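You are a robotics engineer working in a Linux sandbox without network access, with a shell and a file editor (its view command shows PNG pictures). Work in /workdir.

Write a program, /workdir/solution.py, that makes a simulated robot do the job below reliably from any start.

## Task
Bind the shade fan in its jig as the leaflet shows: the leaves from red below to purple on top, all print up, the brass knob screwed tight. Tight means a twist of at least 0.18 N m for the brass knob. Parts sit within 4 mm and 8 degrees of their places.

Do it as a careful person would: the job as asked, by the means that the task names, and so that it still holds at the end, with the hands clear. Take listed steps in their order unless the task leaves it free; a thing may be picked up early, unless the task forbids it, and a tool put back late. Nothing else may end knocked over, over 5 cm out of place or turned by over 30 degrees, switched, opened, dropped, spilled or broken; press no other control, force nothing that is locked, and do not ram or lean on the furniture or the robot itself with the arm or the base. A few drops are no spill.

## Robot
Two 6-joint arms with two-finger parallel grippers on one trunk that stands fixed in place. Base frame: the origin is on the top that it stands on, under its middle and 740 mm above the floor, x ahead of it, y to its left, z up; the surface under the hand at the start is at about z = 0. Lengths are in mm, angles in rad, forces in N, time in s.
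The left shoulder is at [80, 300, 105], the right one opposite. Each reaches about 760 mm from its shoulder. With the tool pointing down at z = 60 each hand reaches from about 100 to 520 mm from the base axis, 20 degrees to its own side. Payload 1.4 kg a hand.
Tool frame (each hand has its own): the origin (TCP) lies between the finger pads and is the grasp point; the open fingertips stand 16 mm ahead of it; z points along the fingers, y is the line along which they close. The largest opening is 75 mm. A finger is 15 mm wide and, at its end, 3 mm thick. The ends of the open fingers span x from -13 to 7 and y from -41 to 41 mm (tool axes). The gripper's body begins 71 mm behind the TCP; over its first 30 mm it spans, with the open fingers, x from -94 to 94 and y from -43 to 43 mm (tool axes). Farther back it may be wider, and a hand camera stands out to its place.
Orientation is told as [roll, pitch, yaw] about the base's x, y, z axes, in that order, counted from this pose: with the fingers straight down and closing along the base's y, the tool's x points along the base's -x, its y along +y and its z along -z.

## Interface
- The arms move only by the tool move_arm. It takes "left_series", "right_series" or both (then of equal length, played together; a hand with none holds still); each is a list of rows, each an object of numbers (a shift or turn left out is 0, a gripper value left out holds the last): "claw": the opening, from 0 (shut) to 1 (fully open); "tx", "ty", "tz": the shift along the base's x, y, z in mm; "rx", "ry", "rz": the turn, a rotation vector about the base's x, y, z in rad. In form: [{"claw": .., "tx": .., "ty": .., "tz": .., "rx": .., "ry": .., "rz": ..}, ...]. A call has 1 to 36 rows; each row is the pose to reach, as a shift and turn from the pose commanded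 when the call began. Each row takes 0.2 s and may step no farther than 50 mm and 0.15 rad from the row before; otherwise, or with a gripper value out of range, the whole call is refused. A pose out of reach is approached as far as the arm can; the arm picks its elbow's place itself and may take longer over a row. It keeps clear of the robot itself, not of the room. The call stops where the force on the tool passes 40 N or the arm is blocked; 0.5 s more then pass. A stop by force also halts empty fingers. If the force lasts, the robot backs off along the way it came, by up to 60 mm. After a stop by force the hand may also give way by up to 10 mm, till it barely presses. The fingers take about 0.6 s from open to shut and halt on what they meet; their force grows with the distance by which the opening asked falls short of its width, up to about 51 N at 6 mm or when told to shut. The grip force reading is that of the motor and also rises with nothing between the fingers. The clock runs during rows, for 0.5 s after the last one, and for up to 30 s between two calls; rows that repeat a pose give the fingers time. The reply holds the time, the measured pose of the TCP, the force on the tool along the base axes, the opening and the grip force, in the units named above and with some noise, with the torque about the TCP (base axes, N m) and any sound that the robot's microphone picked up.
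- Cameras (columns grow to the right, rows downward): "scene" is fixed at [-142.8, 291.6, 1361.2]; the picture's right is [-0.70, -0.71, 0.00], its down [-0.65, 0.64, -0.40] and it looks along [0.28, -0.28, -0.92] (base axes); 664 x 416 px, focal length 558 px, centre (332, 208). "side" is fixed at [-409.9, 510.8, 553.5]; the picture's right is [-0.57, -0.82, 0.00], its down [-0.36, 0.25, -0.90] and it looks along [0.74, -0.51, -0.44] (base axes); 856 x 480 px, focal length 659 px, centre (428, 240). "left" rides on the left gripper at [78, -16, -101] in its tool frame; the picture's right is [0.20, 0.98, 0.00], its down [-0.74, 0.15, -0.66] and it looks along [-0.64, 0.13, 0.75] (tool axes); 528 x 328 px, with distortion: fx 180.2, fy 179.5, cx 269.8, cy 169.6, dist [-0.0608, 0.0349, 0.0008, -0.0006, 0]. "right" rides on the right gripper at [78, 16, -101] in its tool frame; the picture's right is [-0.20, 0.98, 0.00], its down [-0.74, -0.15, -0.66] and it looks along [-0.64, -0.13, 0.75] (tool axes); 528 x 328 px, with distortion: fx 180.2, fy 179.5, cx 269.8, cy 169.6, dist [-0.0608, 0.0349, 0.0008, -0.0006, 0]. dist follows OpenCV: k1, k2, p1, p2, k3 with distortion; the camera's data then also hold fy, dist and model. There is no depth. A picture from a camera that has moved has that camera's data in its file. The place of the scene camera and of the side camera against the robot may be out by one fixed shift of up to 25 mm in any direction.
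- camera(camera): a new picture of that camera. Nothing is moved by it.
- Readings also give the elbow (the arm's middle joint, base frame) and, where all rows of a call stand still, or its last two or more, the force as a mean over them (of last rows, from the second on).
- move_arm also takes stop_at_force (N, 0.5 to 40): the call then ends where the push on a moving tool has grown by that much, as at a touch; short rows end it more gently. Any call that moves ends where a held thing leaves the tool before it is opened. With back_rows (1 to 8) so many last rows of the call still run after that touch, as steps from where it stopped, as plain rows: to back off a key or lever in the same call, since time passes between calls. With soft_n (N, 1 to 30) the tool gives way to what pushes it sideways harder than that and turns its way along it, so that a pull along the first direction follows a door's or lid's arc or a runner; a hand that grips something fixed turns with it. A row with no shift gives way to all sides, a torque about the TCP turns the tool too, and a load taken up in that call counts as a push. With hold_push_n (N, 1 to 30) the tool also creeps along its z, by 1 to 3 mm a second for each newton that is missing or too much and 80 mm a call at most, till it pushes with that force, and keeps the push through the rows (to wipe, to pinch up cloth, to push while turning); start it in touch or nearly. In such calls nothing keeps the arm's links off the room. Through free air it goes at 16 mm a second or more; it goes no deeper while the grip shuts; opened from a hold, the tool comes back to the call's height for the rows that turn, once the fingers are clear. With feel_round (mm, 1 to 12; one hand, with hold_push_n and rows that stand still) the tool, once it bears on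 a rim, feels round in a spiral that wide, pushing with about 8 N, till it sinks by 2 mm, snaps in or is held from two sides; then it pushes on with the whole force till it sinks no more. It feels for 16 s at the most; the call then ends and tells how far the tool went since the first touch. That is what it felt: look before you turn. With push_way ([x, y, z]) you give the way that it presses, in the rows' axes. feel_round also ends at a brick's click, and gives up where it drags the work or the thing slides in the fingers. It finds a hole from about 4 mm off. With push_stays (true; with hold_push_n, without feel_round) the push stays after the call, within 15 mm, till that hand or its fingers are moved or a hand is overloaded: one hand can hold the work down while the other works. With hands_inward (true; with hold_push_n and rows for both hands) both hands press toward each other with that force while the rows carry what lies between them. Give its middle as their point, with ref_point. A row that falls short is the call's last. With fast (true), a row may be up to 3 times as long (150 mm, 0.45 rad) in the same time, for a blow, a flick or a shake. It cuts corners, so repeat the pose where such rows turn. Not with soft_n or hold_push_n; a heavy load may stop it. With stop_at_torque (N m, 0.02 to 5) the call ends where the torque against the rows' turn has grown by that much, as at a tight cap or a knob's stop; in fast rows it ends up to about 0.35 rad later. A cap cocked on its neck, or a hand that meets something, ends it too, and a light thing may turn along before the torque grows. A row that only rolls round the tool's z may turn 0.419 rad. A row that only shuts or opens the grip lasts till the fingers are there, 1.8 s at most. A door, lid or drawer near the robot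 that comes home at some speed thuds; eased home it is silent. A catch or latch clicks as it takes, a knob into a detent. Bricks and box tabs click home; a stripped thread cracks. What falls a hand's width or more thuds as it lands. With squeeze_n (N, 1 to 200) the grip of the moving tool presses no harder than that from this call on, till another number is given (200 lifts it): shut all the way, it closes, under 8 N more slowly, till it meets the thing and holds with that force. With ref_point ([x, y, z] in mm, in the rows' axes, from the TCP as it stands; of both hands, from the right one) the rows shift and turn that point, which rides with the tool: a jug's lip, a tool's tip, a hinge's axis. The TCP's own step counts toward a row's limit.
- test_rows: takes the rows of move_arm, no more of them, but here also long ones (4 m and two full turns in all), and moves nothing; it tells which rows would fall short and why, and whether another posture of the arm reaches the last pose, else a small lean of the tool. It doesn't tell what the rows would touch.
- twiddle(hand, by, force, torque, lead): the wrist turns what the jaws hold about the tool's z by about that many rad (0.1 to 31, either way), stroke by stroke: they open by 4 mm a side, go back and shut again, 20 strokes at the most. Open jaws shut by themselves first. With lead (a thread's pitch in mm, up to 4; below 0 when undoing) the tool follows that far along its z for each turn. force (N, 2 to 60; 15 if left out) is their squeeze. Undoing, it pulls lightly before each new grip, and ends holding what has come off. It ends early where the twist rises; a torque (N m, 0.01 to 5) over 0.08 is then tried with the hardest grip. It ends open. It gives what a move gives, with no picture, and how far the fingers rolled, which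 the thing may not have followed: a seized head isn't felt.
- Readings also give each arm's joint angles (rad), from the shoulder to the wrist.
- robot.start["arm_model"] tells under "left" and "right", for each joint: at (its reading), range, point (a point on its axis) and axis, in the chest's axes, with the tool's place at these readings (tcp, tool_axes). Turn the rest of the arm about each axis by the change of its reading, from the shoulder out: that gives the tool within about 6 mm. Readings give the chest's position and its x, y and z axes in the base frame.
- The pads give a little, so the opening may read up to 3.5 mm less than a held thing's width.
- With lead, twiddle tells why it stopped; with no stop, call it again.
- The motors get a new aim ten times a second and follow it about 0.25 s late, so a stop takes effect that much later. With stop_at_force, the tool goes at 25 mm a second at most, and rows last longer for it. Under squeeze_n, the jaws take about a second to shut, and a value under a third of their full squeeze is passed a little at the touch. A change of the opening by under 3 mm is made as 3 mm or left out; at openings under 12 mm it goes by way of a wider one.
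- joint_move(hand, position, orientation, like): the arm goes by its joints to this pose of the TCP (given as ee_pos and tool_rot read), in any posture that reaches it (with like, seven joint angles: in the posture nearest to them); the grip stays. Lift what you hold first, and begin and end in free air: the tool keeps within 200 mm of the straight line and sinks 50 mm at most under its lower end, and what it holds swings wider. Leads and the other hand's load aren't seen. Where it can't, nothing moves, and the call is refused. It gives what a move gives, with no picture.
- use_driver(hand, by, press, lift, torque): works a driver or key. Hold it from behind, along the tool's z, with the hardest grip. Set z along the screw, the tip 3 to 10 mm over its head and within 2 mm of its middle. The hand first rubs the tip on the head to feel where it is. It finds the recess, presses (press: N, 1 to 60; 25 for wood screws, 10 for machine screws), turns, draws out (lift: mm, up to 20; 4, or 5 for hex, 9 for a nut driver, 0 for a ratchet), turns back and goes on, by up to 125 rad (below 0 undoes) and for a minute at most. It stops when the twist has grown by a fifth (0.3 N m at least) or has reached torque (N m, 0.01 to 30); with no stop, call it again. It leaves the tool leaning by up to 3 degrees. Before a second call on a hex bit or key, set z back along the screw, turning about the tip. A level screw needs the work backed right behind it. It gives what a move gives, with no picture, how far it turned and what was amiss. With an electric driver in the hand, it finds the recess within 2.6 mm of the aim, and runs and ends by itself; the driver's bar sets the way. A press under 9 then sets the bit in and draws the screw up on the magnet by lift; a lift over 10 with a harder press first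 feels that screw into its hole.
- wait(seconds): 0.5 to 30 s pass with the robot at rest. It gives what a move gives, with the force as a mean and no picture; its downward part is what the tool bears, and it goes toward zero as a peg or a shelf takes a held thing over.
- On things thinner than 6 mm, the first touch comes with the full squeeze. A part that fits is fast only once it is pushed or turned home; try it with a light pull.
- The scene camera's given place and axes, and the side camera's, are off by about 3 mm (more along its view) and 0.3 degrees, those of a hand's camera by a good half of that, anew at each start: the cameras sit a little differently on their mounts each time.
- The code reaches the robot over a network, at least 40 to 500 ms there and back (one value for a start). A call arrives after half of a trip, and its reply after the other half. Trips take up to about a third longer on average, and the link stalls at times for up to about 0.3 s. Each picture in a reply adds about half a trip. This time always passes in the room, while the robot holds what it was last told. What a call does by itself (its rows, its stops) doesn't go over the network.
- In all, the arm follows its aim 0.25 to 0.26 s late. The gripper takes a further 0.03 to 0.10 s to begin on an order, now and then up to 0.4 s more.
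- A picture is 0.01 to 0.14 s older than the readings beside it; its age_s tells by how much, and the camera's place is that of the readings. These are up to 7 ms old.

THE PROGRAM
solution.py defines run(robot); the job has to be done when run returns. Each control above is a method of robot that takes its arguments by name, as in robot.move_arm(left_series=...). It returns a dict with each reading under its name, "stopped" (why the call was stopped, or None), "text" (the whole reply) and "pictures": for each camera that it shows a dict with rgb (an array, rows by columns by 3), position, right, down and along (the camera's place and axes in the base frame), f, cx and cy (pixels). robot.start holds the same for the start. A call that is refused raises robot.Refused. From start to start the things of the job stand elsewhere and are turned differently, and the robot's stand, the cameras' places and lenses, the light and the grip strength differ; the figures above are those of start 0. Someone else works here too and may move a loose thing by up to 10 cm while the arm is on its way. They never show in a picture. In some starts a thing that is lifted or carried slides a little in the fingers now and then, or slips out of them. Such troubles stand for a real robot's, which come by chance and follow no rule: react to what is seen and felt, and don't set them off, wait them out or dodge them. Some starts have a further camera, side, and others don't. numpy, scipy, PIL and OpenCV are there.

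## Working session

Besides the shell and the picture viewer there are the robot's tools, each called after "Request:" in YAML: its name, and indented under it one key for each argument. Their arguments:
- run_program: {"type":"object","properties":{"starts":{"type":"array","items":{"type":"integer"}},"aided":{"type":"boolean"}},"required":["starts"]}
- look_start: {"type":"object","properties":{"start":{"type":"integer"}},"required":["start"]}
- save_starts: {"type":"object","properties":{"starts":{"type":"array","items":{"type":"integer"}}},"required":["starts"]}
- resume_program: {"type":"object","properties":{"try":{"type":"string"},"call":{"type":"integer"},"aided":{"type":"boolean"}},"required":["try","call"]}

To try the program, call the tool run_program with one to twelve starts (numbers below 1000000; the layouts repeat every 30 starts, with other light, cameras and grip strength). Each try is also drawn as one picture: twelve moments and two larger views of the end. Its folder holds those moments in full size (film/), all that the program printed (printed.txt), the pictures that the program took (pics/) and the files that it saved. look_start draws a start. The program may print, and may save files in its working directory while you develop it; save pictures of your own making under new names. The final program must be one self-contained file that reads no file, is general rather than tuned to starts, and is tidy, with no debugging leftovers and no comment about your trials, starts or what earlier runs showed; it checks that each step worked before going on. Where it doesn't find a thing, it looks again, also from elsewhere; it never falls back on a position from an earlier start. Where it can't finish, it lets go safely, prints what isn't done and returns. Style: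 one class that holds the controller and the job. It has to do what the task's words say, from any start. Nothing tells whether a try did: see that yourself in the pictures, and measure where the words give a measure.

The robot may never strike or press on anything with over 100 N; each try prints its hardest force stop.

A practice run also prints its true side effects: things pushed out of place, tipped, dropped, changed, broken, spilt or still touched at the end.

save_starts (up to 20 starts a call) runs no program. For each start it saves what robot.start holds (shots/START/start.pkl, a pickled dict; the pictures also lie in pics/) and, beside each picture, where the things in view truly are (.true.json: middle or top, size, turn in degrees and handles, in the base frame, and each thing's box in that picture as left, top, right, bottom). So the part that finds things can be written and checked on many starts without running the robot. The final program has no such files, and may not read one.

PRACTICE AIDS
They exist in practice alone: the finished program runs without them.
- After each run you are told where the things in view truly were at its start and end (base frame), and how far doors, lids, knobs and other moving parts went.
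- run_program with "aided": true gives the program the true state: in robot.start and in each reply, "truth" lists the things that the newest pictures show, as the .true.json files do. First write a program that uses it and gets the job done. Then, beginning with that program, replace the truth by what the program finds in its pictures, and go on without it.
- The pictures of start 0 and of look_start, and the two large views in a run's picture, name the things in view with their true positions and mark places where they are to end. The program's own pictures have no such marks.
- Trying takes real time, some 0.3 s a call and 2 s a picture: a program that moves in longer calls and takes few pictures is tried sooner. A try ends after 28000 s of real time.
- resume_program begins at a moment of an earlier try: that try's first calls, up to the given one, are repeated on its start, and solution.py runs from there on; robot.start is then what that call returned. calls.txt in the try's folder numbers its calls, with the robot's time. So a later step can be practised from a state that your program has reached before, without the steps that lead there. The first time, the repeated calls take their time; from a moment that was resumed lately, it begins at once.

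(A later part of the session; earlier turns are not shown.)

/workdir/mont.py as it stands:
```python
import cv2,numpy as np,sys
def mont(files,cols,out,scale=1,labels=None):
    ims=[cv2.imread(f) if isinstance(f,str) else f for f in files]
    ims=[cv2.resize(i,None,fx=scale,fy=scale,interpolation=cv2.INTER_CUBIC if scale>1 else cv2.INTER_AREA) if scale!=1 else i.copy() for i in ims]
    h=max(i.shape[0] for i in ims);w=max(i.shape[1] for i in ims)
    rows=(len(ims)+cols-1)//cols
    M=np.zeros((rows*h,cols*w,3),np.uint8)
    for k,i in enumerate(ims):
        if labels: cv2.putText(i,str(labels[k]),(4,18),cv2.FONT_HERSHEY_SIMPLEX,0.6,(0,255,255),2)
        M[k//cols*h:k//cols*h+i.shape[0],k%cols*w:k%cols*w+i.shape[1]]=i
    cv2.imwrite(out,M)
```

View /workdir/v/m0.png

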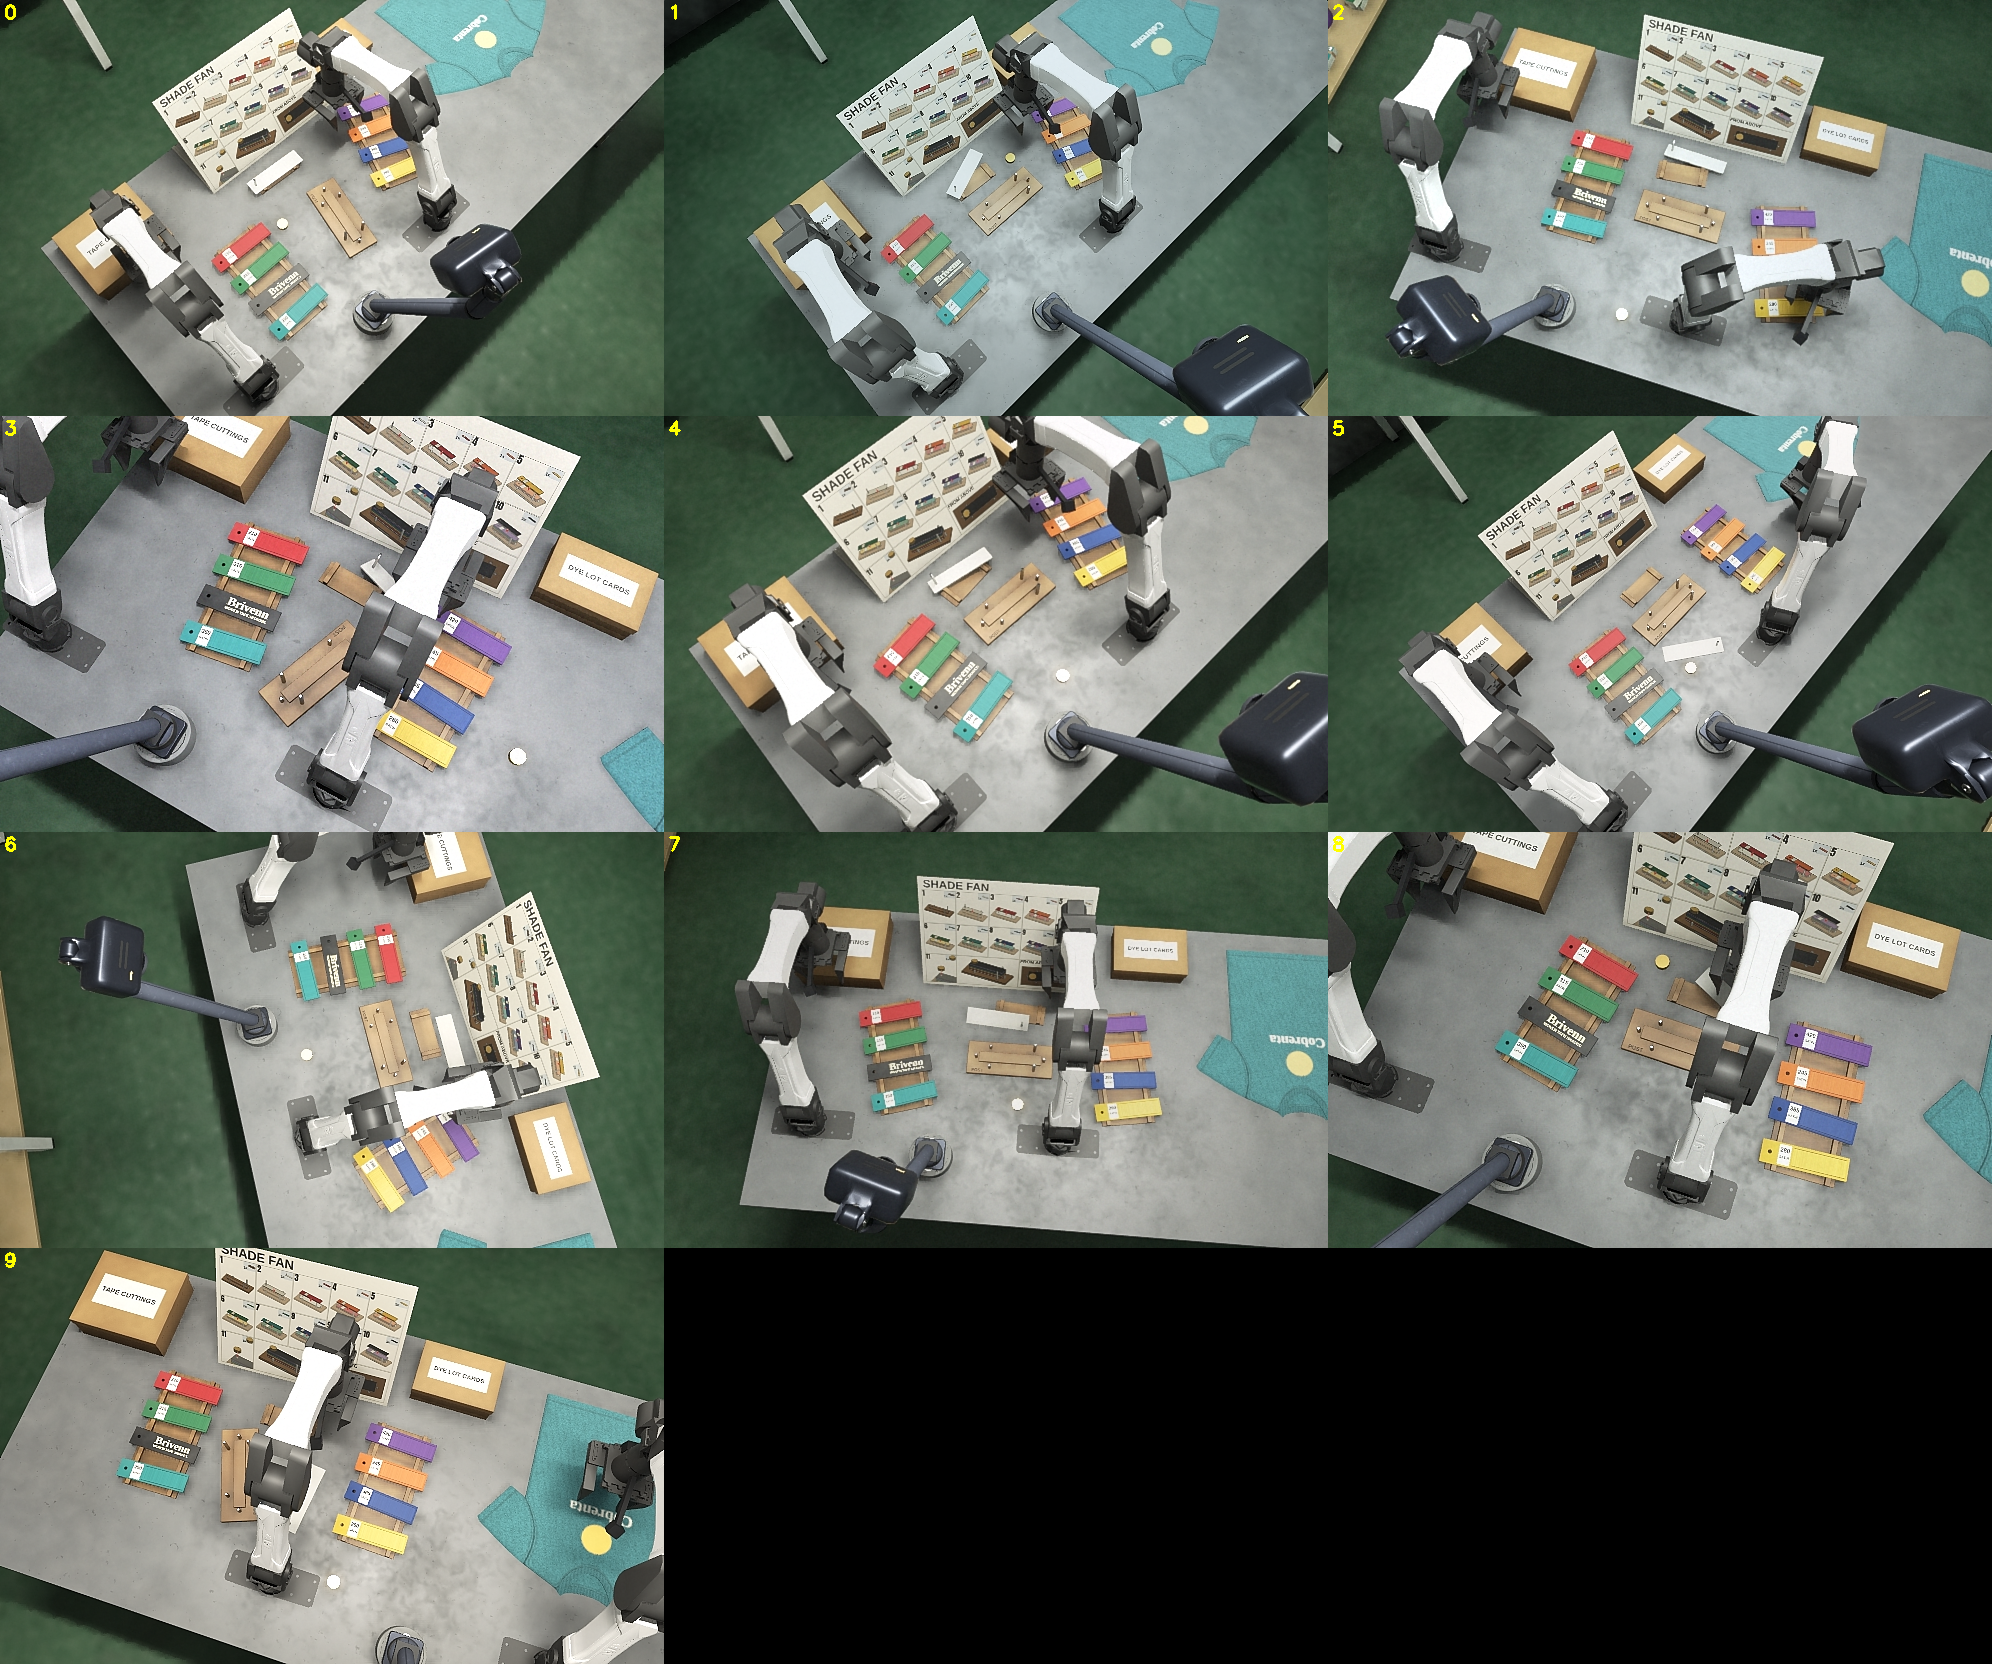

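View /workdir/v/m1.png

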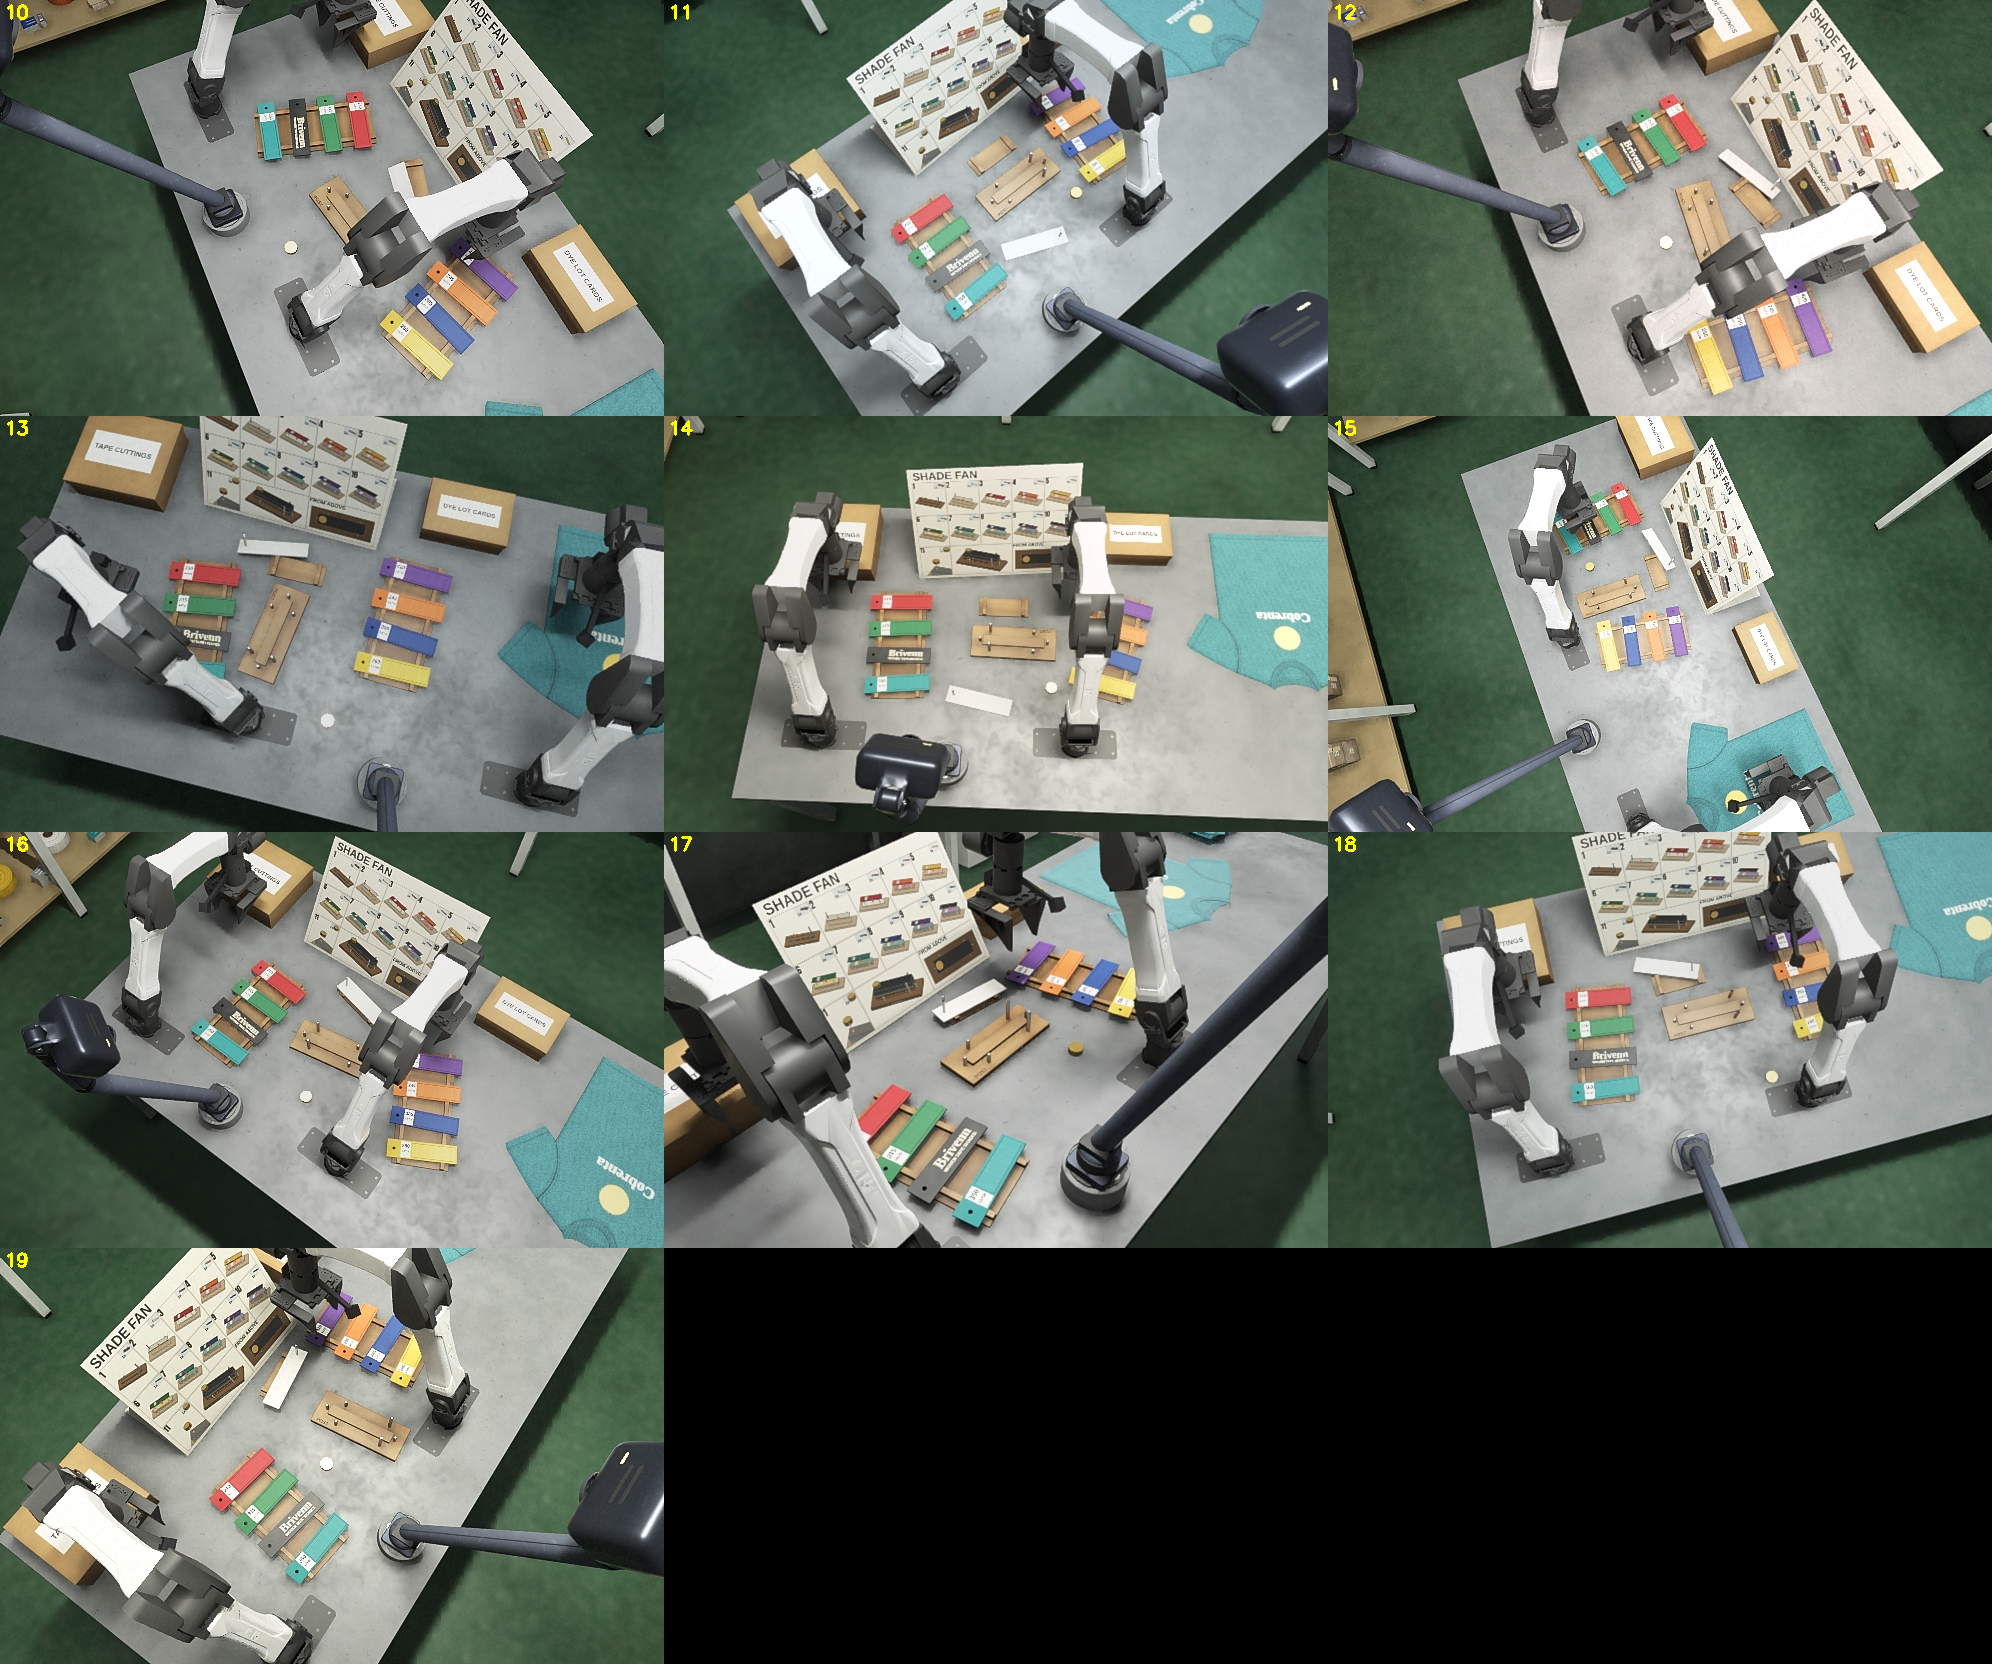

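View /workdir/v/m2.png

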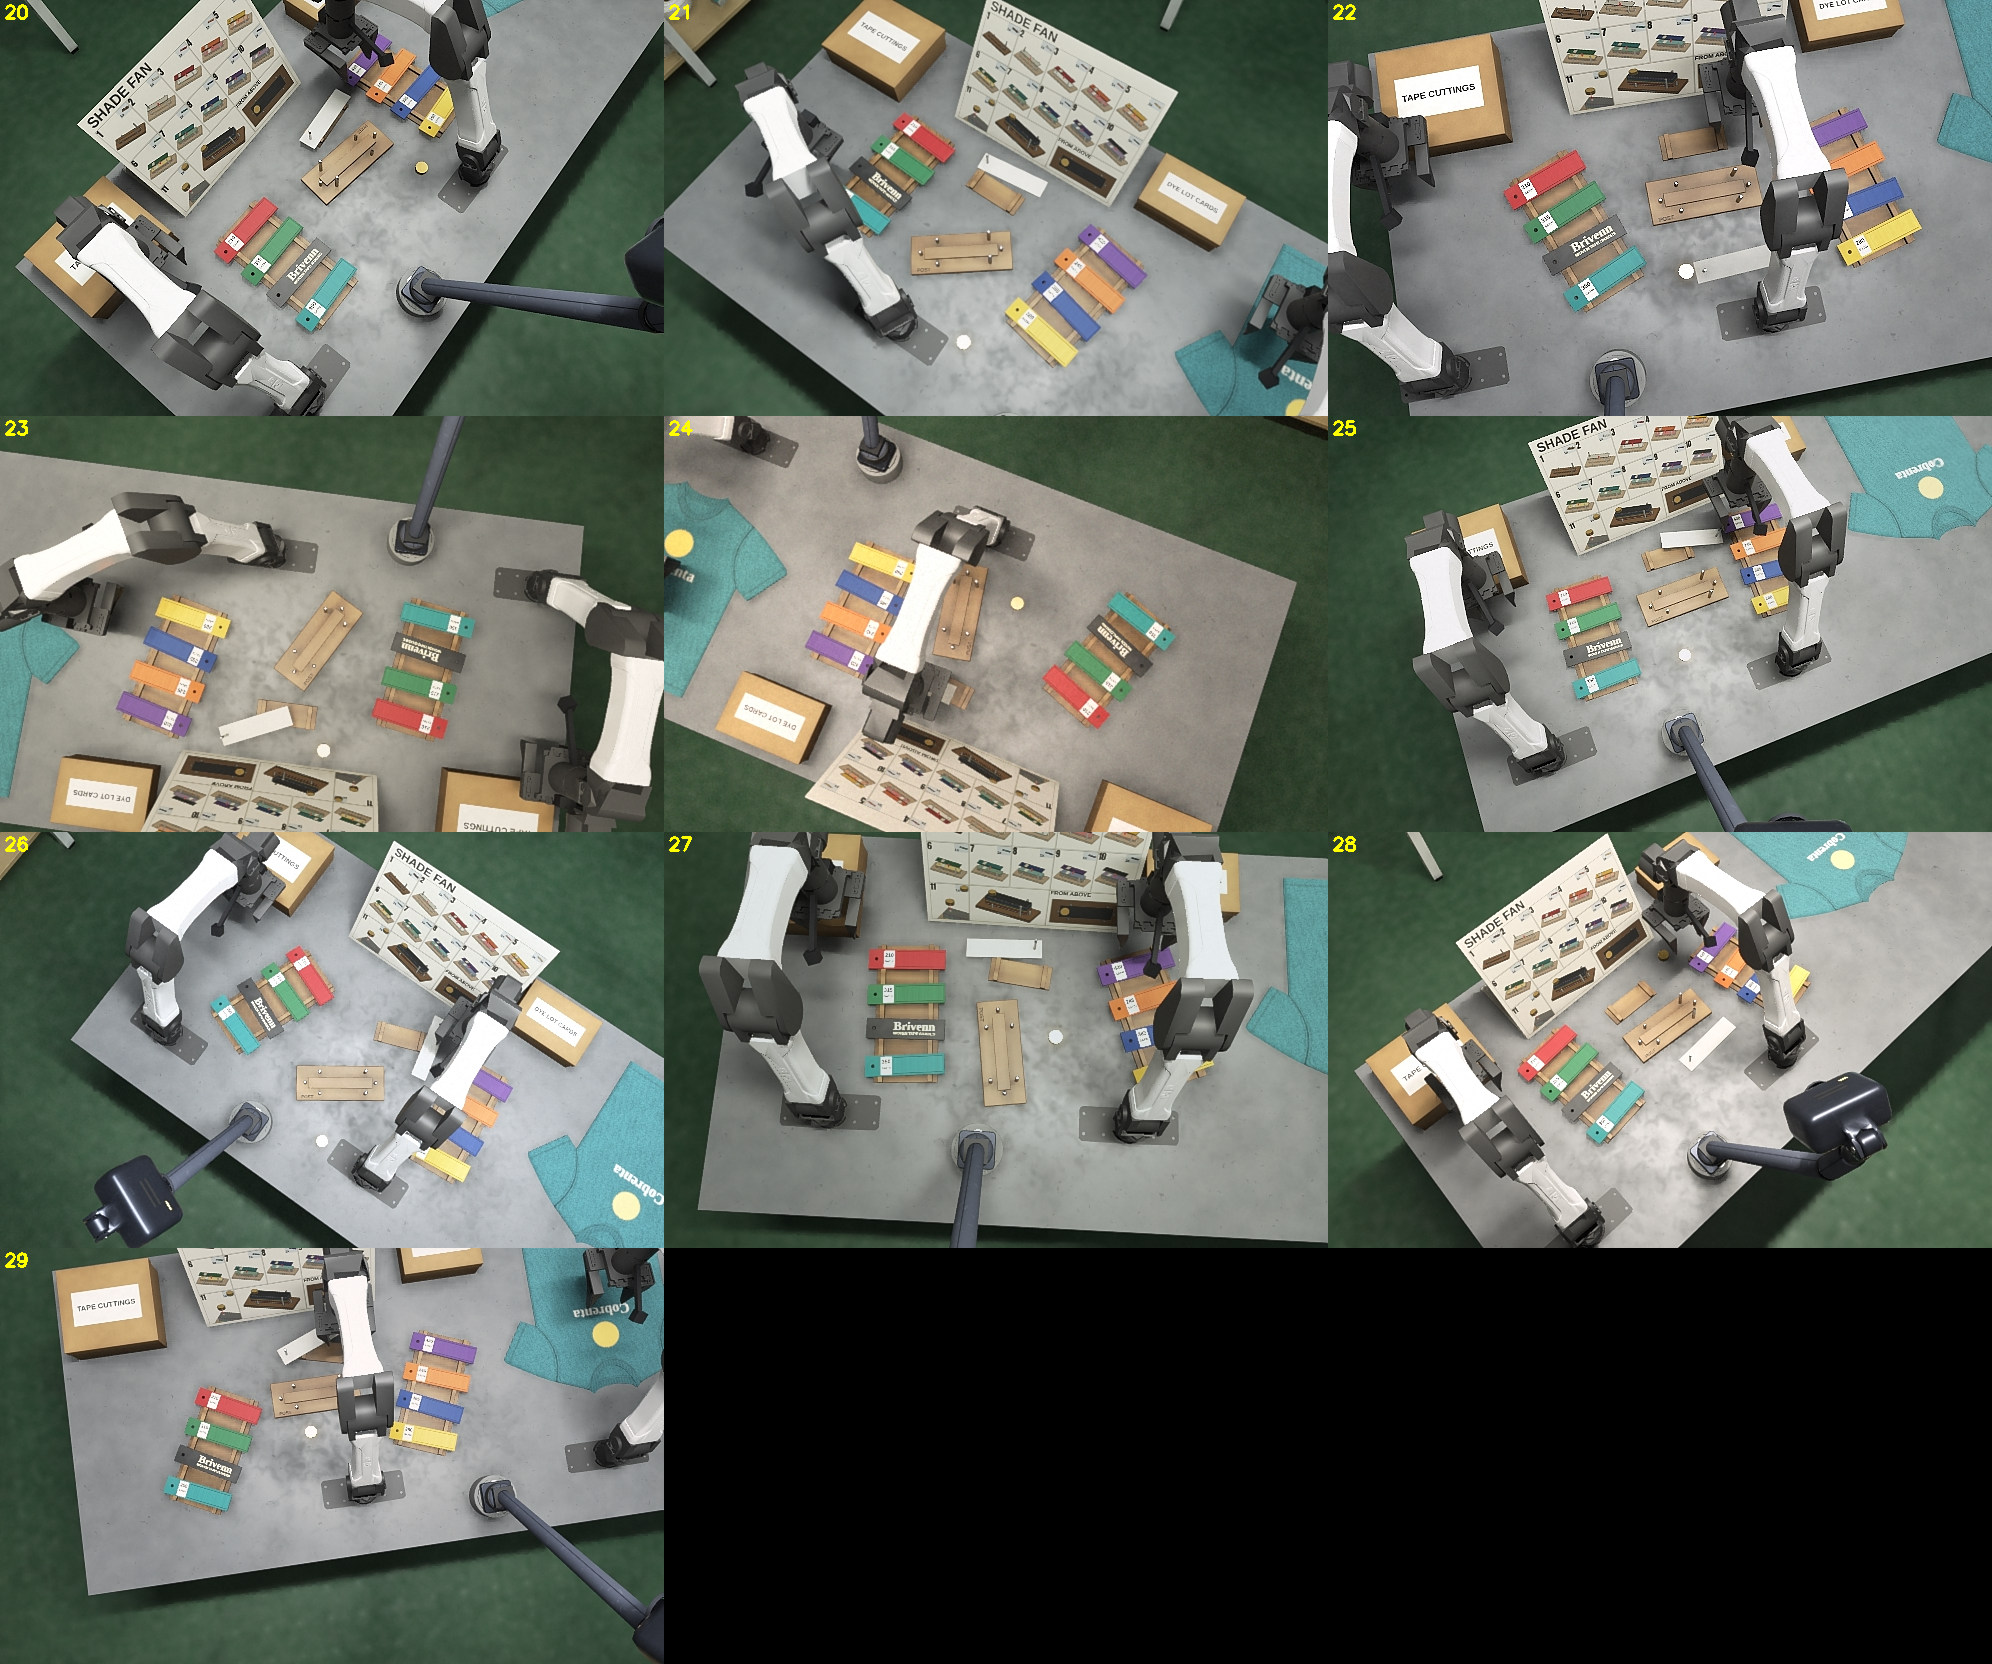

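```bash
cd /workdir; cat > tr.py <<'E'
import json,glob,pickle
def truth(s):
    th={}
    for f in sorted(glob.glob(f'shots/{s}/pics/*.true.json')):
        for t in json.load(open(f))['things']:
            k=(t['name'],tuple(t['centre']))
            if k not in th: th[k]=t
    return list(th.values())
def start(s): return pickle.load(open(f'shots/{s}/start.pkl','rb'))
E
python3 -c "
from tr import *
for s in range(30):
    T=truth(s)
    print(s,*[ (t['centre'],t['size'],t['yaw'],t['tilt'],t['foot_top_z']) for t in T if t['name']=='back cover'],*[ (t['tilt'],t['foot_top_z']) for t in T if t['name']=='brass knob'], set((t['tilt'],tuple(t['foot_top_z'])) for t in T if 'shade leaf' in t['name']))
print(set(t['name'] for s in range(30) for t in truth(s)))
print(set(k for s in range(30) for t in truth(s) for k in t))
for s in (0,1,9,17):
  d=start(s)
  for c,p in d['pictures'].items(): print(s,c,{k:v for k,v in p.items() if k in('f','fy','cx','cy','dist')},p['rgb'].shape)
"
```

```text
0 ([452.0, -86.0, 36.0], [160.0, 42.0, 45.0], -94.0, 0, [14.0, 59.0]) (0, [0.0, 13.0]) {(0, (14.0, 18.0))}
1 ([445.0, -90.0, 32.0], [160.0, 42.0, 45.0], -66.0, 7, [0.0, 63.0]) (0, [0.0, 13.0]) {(0, (14.0, 18.0))}
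2 ([475.0, -215.0, 29.0], [160.0, 42.0, 45.0], -93.0, 21, [0.0, 57.0]) (0, [0.0, 13.0]) {(0, (14.0, 18.0))}
3 ([448.0, -237.0, 29.0], [160.0, 42.0, 45.0], -112.0, 25, [0.0, 59.0]) (0, [0.0, 13.0]) {(0, (14.0, 18.0))}
4 ([451.0, -87.0, 35.0], [160.0, 42.0, 45.0], -100.0, 18, [0.0, 70.0]) (0, [0.0, 13.0]) {(0, (14.0, 18.0))}
5 ([182.0, -127.0, 22.0], [160.0, 42.0, 45.0], 53.0, 0, [0.0, 45.0]) (0, [0.0, 13.0]) {(0, (14.0, 18.0))}
6 ([466.0, -165.0, 22.0], [160.0, 42.0, 45.0], 89.0, 0, [0.0, 45.0]) (0, [0.0, 13.0]) {(0, (14.0, 18.0))}
7 ([350.0, -130.0, 30.0], [160.0, 42.0, 45.0], 86.0, 33, [0.0, 61.0]) (0, [0.0, 13.0]) {(0, (14.0, 18.0))}
8 ([415.0, -291.0, 36.0], [160.0, 42.0, 45.0], 66.0, 10, [0.0, 72.0]) (0, [0.0, 13.0]) {(0, (14.0, 18.0))}
9 ([246.0, 294.0, 22.0], [160.0, 42.0, 45.0], -7.0, 0, [0.0, 45.0]) (0, [0.0, 13.0]) {(0, (14.0, 18.0))}
10 ([378.0, -131.0, 30.0], [160.0, 42.0, 45.0], 76.0, 30, [0.0, 60.0]) (0, [0.0, 13.0]) {(0, (14.0, 18.0))}
11 ([162.0, -52.0, 22.0], [160.0, 42.0, 45.0], 68.0, 0, [0.0, 45.0]) (0, [0.0, 13.0]) {(0, (14.0, 18.0))}
12 ([451.0, -57.0, 30.0], [160.0, 42.0, 45.0], 112.0, 27, [0.0, 59.0]) (0, [0.0, 13.0]) {(0, (14.0, 18.0))}
13 ([454.0, 350.0, 29.0], [160.0, 42.0, 45.0], -81.0, 23, [0.0, 58.0]) (0, [0.0, 13.0]) {(0, (14.0, 18.0))}
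14 ([156.0, -67.0, 22.0], [160.0, 42.0, 45.0], -102.0, 0, [0.0, 45.0]) (0, [0.0, 13.0]) {(0, (14.0, 18.0))}
15 ([448.0, 468.0, 30.0], [160.0, 42.0, 45.0], 98.0, 29, [0.0, 60.0]) (0, [0.0, 13.0]) {(0, (14.0, 18.0))}
16 ([428.0, -113.0, 36.0], [160.0, 42.0, 45.0], -104.0, 0, [14.0, 59.0]) (0, [0.0, 13.0]) {(0, (14.0, 18.0))}
17 ([424.0, -170.0, 36.0], [160.0, 42.0, 45.0], -98.0, 0, [14.0, 59.0]) (0, [0.0, 13.0]) {(0, (14.0, 18.0))}
18 ([446.0, -50.0, 34.0], [160.0, 42.0, 45.0], 67.0, 13, [0.0, 68.0]) (0, [0.0, 13.0]) {(0, (14.0, 18.0))}
19 ([421.0, -166.0, 36.0], [160.0, 42.0, 45.0], 101.0, 0, [14.0, 59.0]) (0, [0.0, 13.0]) {(0, (14.0, 18.0))}
20 ([406.0, -194.0, 36.0], [160.0, 42.0, 45.0], -84.0, 0, [14.0, 59.0]) (0, [0.0, 13.0]) {(0, (14.0, 18.0))}
21 ([469.0, 295.0, 22.0], [160.0, 42.0, 45.0], -84.0, 0, [0.0, 45.0]) (0, [0.0, 13.0]) {(0, (14.0, 18.0))}
22 ([164.0, -255.0, 22.0], [160.0, 42.0, 45.0], -87.0, 0, [0.0, 45.0]) (0, [0.0, 13.0]) {(0, (14.0, 18.0))}
23 ([443.0, -284.0, 35.0], [160.0, 42.0, 45.0], 115.0, 9, [0.0, 70.0]) (0, [0.0, 13.0]) {(0, (14.0, 18.0))}
24 ([431.0, 283.0, 37.0], [160.0, 42.0, 45.0], 88.0, 11, [0.0, 75.0]) (0, [0.0, 13.0]) {(0, (14.0, 18.0))}
25 ([439.0, -202.0, 34.0], [160.0, 42.0, 45.0], 77.0, 8, [0.0, 68.0]) (0, [0.0, 13.0]) {(0, (14.0, 18.0))}
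26 ([400.0, -261.0, 28.0], [160.0, 42.0, 45.0], -168.0, 21, [0.0, 57.0]) (0, [0.0, 13.0]) {(0, (14.0, 18.0))}
27 ([420.0, -33.0, 25.0], [160.0, 42.0, 45.0], 91.0, 7, [0.0, 50.0]) (0, [0.0, 13.0]) {(0, (14.0, 18.0))}
28 ([201.0, -187.0, 22.0], [160.0, 42.0, 45.0], -86.0, 0, [0.0, 45.0]) (0, [0.0, 13.0]) {(0, (14.0, 18.0))}
29 ([436.0, 377.0, 36.0], [160.0, 42.0, 45.0], -68.0, 0, [14.0, 59.0]) (0, [0.0, 13.0]) {(0, (14.0, 18.0))}
{'binding jig', 'orange shade leaf', 'teal t-shirt', 'purple shade leaf', 'red shade leaf', 'dye lot cards box', 'cover rest', 'front cover', 'tape cuttings box', 'leaf rest', 'teal shade leaf', 'green shade leaf', 'back cover', 'blue shade leaf', 'brass knob', 'leaflet', 'yellow shade leaf'}
{'lies_open', 'yaw', 'foot_top_z', 'box', 'own_corners', 'name', 'tilt', 'size', 'neck', 'corners', 'top_z', 'centre'}
0 scene {'f': 558.5, 'cx': 332.0, 'cy': 208.0} (416, 664, 3)
0 right {'f': 180.2, 'cx': 269.8, 'cy': 169.6, 'fy': 179.5, 'dist': array([-0.0608,  0.0349,  0.0008, -0.0006,  0.    ])} (328, 528, 3)
0 left {'f': 180.2, 'cx': 269.8, 'cy': 169.6, 'fy': 179.5, 'dist': array([-0.0608,  0.0349,  0.0008, -0.0006,  0.    ])} (328, 528, 3)
0 side {'f': 659.4, 'cx': 428.0, 'cy': 240.0} (480, 856, 3)
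1 scene {'f': 386.7, 'cx': 332.0, 'cy': 208.0} (416, 664, 3)
1 right {'f': 180.2, 'cx': 269.8, 'cy': 169.6, 'fy': 179.5, 'dist': array([-0.0608,  0.0349,  0.0008, -0.0006,  0.    ])} (328, 528, 3)
1 left {'f': 180.2, 'cx': 269.8, 'cy': 169.6, 'fy': 179.5, 'dist': array([-0.0608,  0.0349,  0.0008, -0.0006,  0.    ])} (328, 528, 3)
1 side {'f': 659.4, 'cx': 428.0, 'cy': 240.0} (480, 856, 3)
9 scene {'f': 516.3, 'cx': 332.0, 'cy': 208.0} (416, 664, 3)
9 right {'f': 180.2, 'cx': 269.8, 'cy': 169.6, 'fy': 179.5, 'dist': array([-0.0608,  0.0349,  0.0008, -0.0006,  0.    ])} (328, 528, 3)
9 left {'f': 180.2, 'cx': 269.8, 'cy': 169.6, 'fy': 179.5, 'dist': array([-0.0608,  0.0349,  0.0008, -0.0006,  0.    ])} (328, 528, 3)
9 side {'f': 623.0, 'cx': 428.0, 'cy': 240.0} (480, 856, 3)
17 scene {'f': 571.5, 'cx': 332.0, 'cy': 208.0} (416, 664, 3)
17 right {'f': 180.2, 'cx': 269.8, 'cy': 169.6, 'fy': 179.5, 'dist': array([-0.0608,  0.0349,  0.0008, -0.0006,  0.    ])} (328, 528, 3)
17 left {'f': 180.2, 'cx': 269.8, 'cy': 169.6, 'fy': 179.5, 'dist': array([-0.0608,  0.0349,  0.0008, -0.0006,  0.    ])} (328, 528, 3)
17 side {'f': 618.7, 'cx': 428.0, 'cy': 240.0} (480, 856, 3)
```

Request:
look_start:
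  start: 1

```text
clock: 0.0
left_ee_pos: [399.3, 294.8, 121.1]
left_tool_rot: [-0.008, 0.007, 0.002]
left_ft_force: [-0.5, 0.5, 0.2]
left_moment: [-0.02, 0.01, 0.02]
left_grip_width: 75.0
left_finger_force: 0.0
left_joint angles: [0.009, 0.443, 0.0, 1.299, 1.407, 1.562, 0.01]
left_elbow: [193.0, 299.0, 344.1]
right_ee_pos: [394.1, -295.1, 121.7]
right_tool_rot: [0.009, 0.04, 0.0]
right_ft_force: [-0.4, 0.0, -0.6]
right_moment: [0.0, -0.03, 0.02]
right_grip_width: 75.0
right_finger_force: 0.2
right_joint angles: [0.009, 0.456, 0.0, 1.285, 1.442, 1.562, 0.009]
right_elbow: [196.0, -299.0, 341.9]
chest position: [0.1, -0.2, 104.9]
chest axes: [[1.0, 0.0, 0.0], [0.0, 1.0, 0.0], [0.0, 0.0, 1.0]]
pictures: runs/003_start1/pics/000_scene.png, runs/003_start1/pics/000_right.png, runs/003_start1/pics/000_left.png, runs/003_start1/pics/000_side.png
```

```bash
cd /workdir; python3 -c "
from tr import *
for s in (1,2,5):
    for t in truth(s):
        if t['name'] in('back cover','teal t-shirt') or 'neck' in t or 'own_corners' in t: print(s,t)
"
cat > crop.py <<'E'
from mont import *
from tr import *
def cropthing(s,cam,name,sc=4,pad=15):
    im=cv2.imread(f'shots/{s}/pics/000_{cam}.png')
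    for t in json.load(open(f'shots/{s}/pics/000_{cam}.true.json'))['things']:
        if t['name']==name:
            l,tp,r,b=t['box']
            c=im[max(0,tp-pad):b+pad,max(0,l-pad):r+pad]
            f=min(400/c.shape[1],300/c.shape[0])
            return cv2.resize(c,None,fx=f,fy=f,interpolation=cv2.INTER_CUBIC)
    return np.zeros((10,10,3),np.uint8)
E
python3 -c "
from crop import *
S=[1,2,3,4,7,8,10,12,13,15,18,23,24,25,26,27]
mont([cropthing(s,'side','back cover') for s in S],4,'v/a.png',1,S)
"
```

```text
1 {'name': 'back cover', 'centre': [445.0, -90.0, 32.0], 'size': [160.0, 42.0, 45.0], 'yaw': -66.0, 'tilt': 7, 'foot_top_z': [0.0, 63.0], 'box': [-359, -112, -96, 59]}
2 {'name': 'back cover', 'centre': [475.0, -215.0, 29.0], 'size': [160.0, 42.0, 45.0], 'yaw': -93.0, 'tilt': 21, 'foot_top_z': [0.0, 57.0], 'box': [-290, 36, -244, 56]}
5 {'name': 'back cover', 'centre': [182.0, -127.0, 22.0], 'size': [160.0, 42.0, 45.0], 'yaw': 53.0, 'tilt': 0, 'foot_top_z': [0.0, 45.0]}
5 {'name': 'teal t-shirt', 'centre': [429.0, -900.0, 2.0], 'corners': [[660.0, -1067.0, 2.0], [660.0, -734.0, 2.0], [314.0, -648.0, 3.0], [314.0, -1152.0, 3.0]], 'top_z': 8.0, 'own_corners': [[660.0, -1067.0, 2.0], [660.0, -734.0, 2.0], [314.0, -648.0, 3.0], [314.0, -1152.0, 3.0]], 'lies_open': 1.0, 'neck': [226.0, -900.0, 2.0]}
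```

View /workdir/v/a.png

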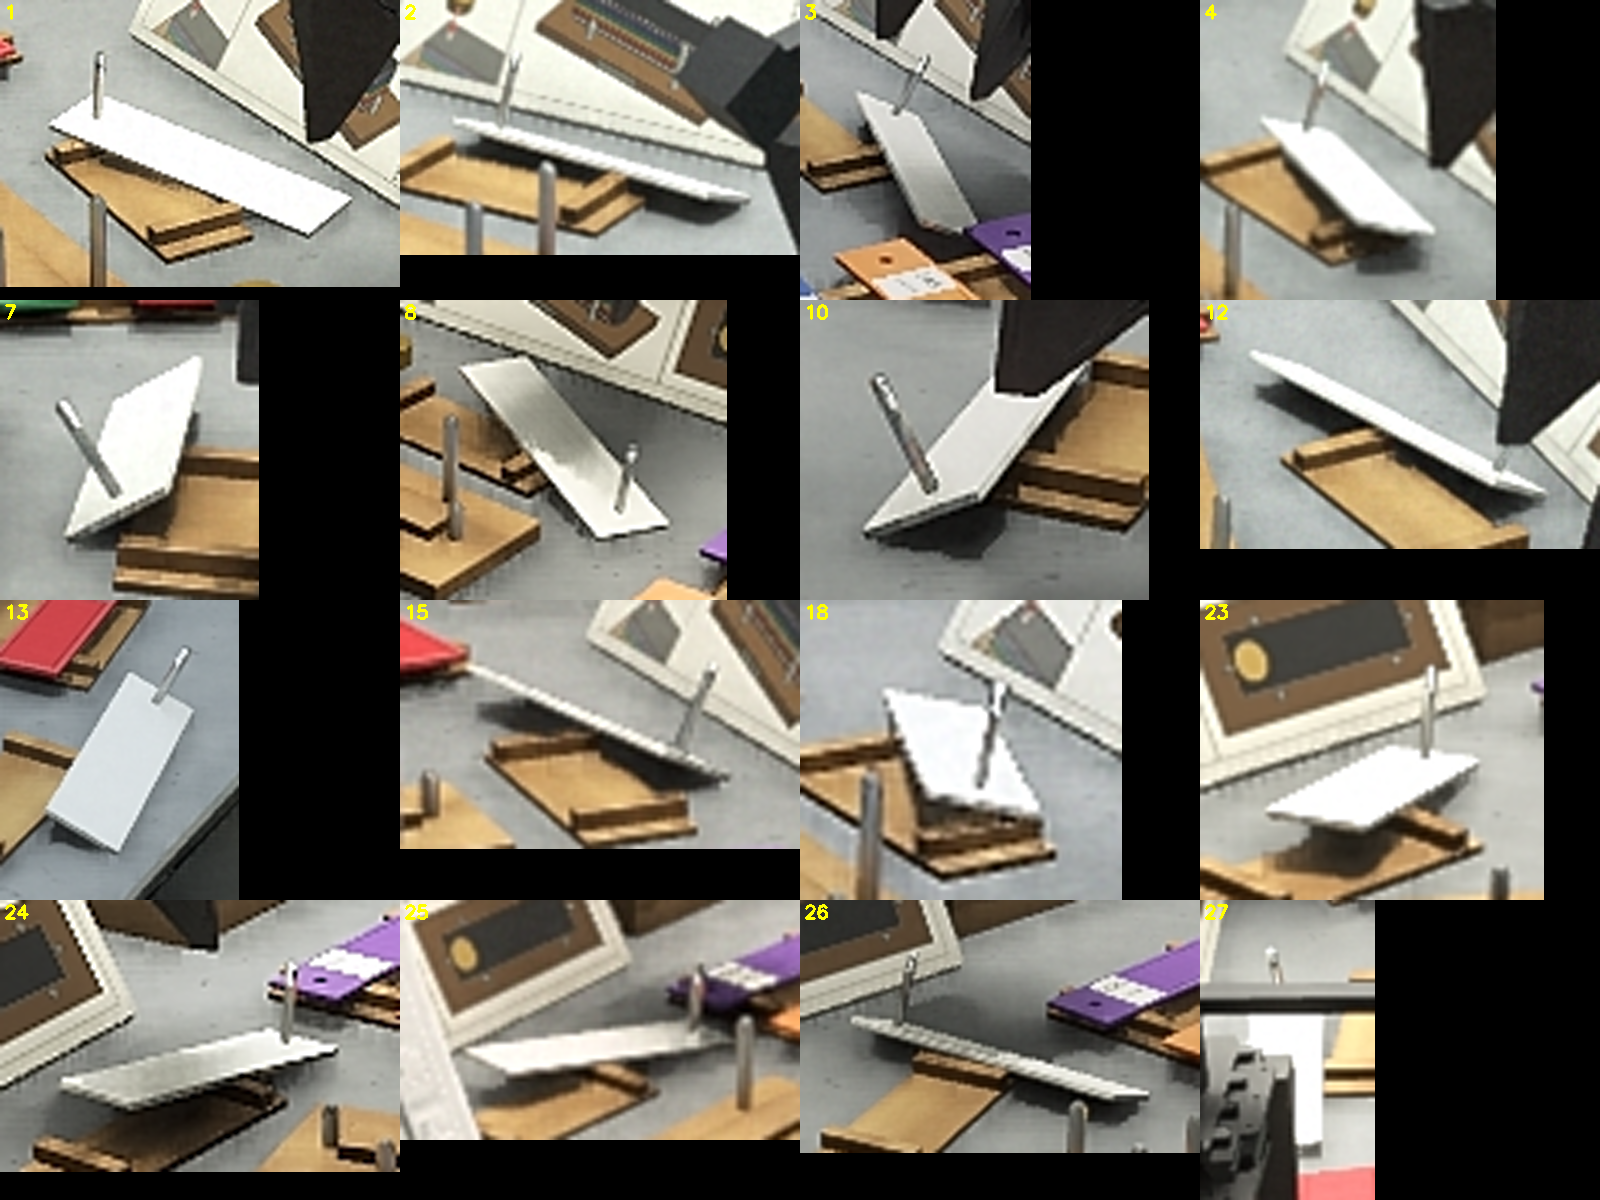

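```bash
cd /workdir; cat > xbase.py <<'E'
import numpy as np, time, pickle, os, math
from scipy.spatial.transform import Rotation as Rot
R0=np.diag([-1.,1,-1])
def rotm(rpy): return Rot.from_euler('xyz',rpy).as_matrix()@R0
class X:
    def __init__(s,robot):
        s.r=robot; s.last=robot.start; s.log=[]
    def pose(s,h): return np.array(s.last[h+'_ee_pos']),rotm(s.last[h+'_tool_rot'])
    def call(s,name,**k):
        t=time.time()
        r=getattr(s.r,name)(**k)
        if 'left_ee_pos' in r: s.last=r
        s.log.append((name,k,{a:b for a,b in r.items() if a!='pictures'},list(r.get('pictures',{})),time.time()-t))
        return r
    def rel(s,h,d,rv=(0,0,0),step=40,claw=None,hold=0,**k):
        d=np.array(d,float);rv=np.array(rv,float)
        n=max(1,int(np.ceil(max(np.linalg.norm(d)/step,np.linalg.norm(rv)/0.14))))
        rows=[]
        for i in list(range(1,n+1))+[n]*hold:
            a=i/n
            row=dict(zip(('tx','ty','tz','rx','ry','rz'),map(float,np.r_[d*a,rv*a])))
            if claw is not None: row['claw']=claw
            rows.append(row)
        return s.call('move_arm',**{h+'_series':rows},**k)
    def go(s,h,p,R=None,**k):
        p0,Rc=s.pose(h)
        rv=Rot.from_matrix(R@Rc.T).as_rotvec() if R is not None else np.zeros(3)
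        r=s.rel(h,np.array(p)-p0,rv,**k)
        s.show(h,p)
        return r
    def show(s,h,tag=''):
        r=s.last
        print(len(s.log),tag,r['clock'],r[h+'_ee_pos'],r[h+'_tool_rot'],'F',r[h+'_ft_force'],r[h+'_moment'],'w',r[h+'_grip_width'],r[h+'_finger_force'],r['stopped'],'%.1fs'%s.log[-1][-1],s.log[-1][-2])
    def save(s):
        pickle.dump(s.log,open('log.pkl','wb'))
E
cat xbase.py > solution.py; cat >> solution.py <<'E'
def run(robot):
    x=X(robot)
    print(os.getcwd(),[a for a in dir(robot) if not a.startswith('_')])
    print(robot.start.keys())
    h='right'
    r=x.rel(h,(0,0,30)); print(r['text']); print(r.keys()); x.show(h)
    r=x.call('test_rows',right_series=[dict(tz=40),dict(tz=100),dict(tz=200)]); print(r)
    x.go(h,(300,-135,130),rotm([0,0,0]))
    x.go(h,(300,-135,130),rotm([0,0,0]))
    r=x.call('camera',camera='right'); print(r.keys(),r['text'])
    x.go(h,(240,-125,100),rotm([0,0,0]))
    x.call('camera',camera='right')
    x.go(h,(240,-125,100),rotm([0,0,1.4]))
    x.call('camera',camera='right')
    x.go(h,(300,-360,100),rotm([0,0,1.2]))
    x.call('camera',camera='right')
    x.go(h,(305,-330,50),rotm([0,0,-1.9]))
    x.call('camera',camera='right')
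    r=x.call('wait',seconds=1);print(r['text'])
    x.save()
E
```

```text
(no output)
```

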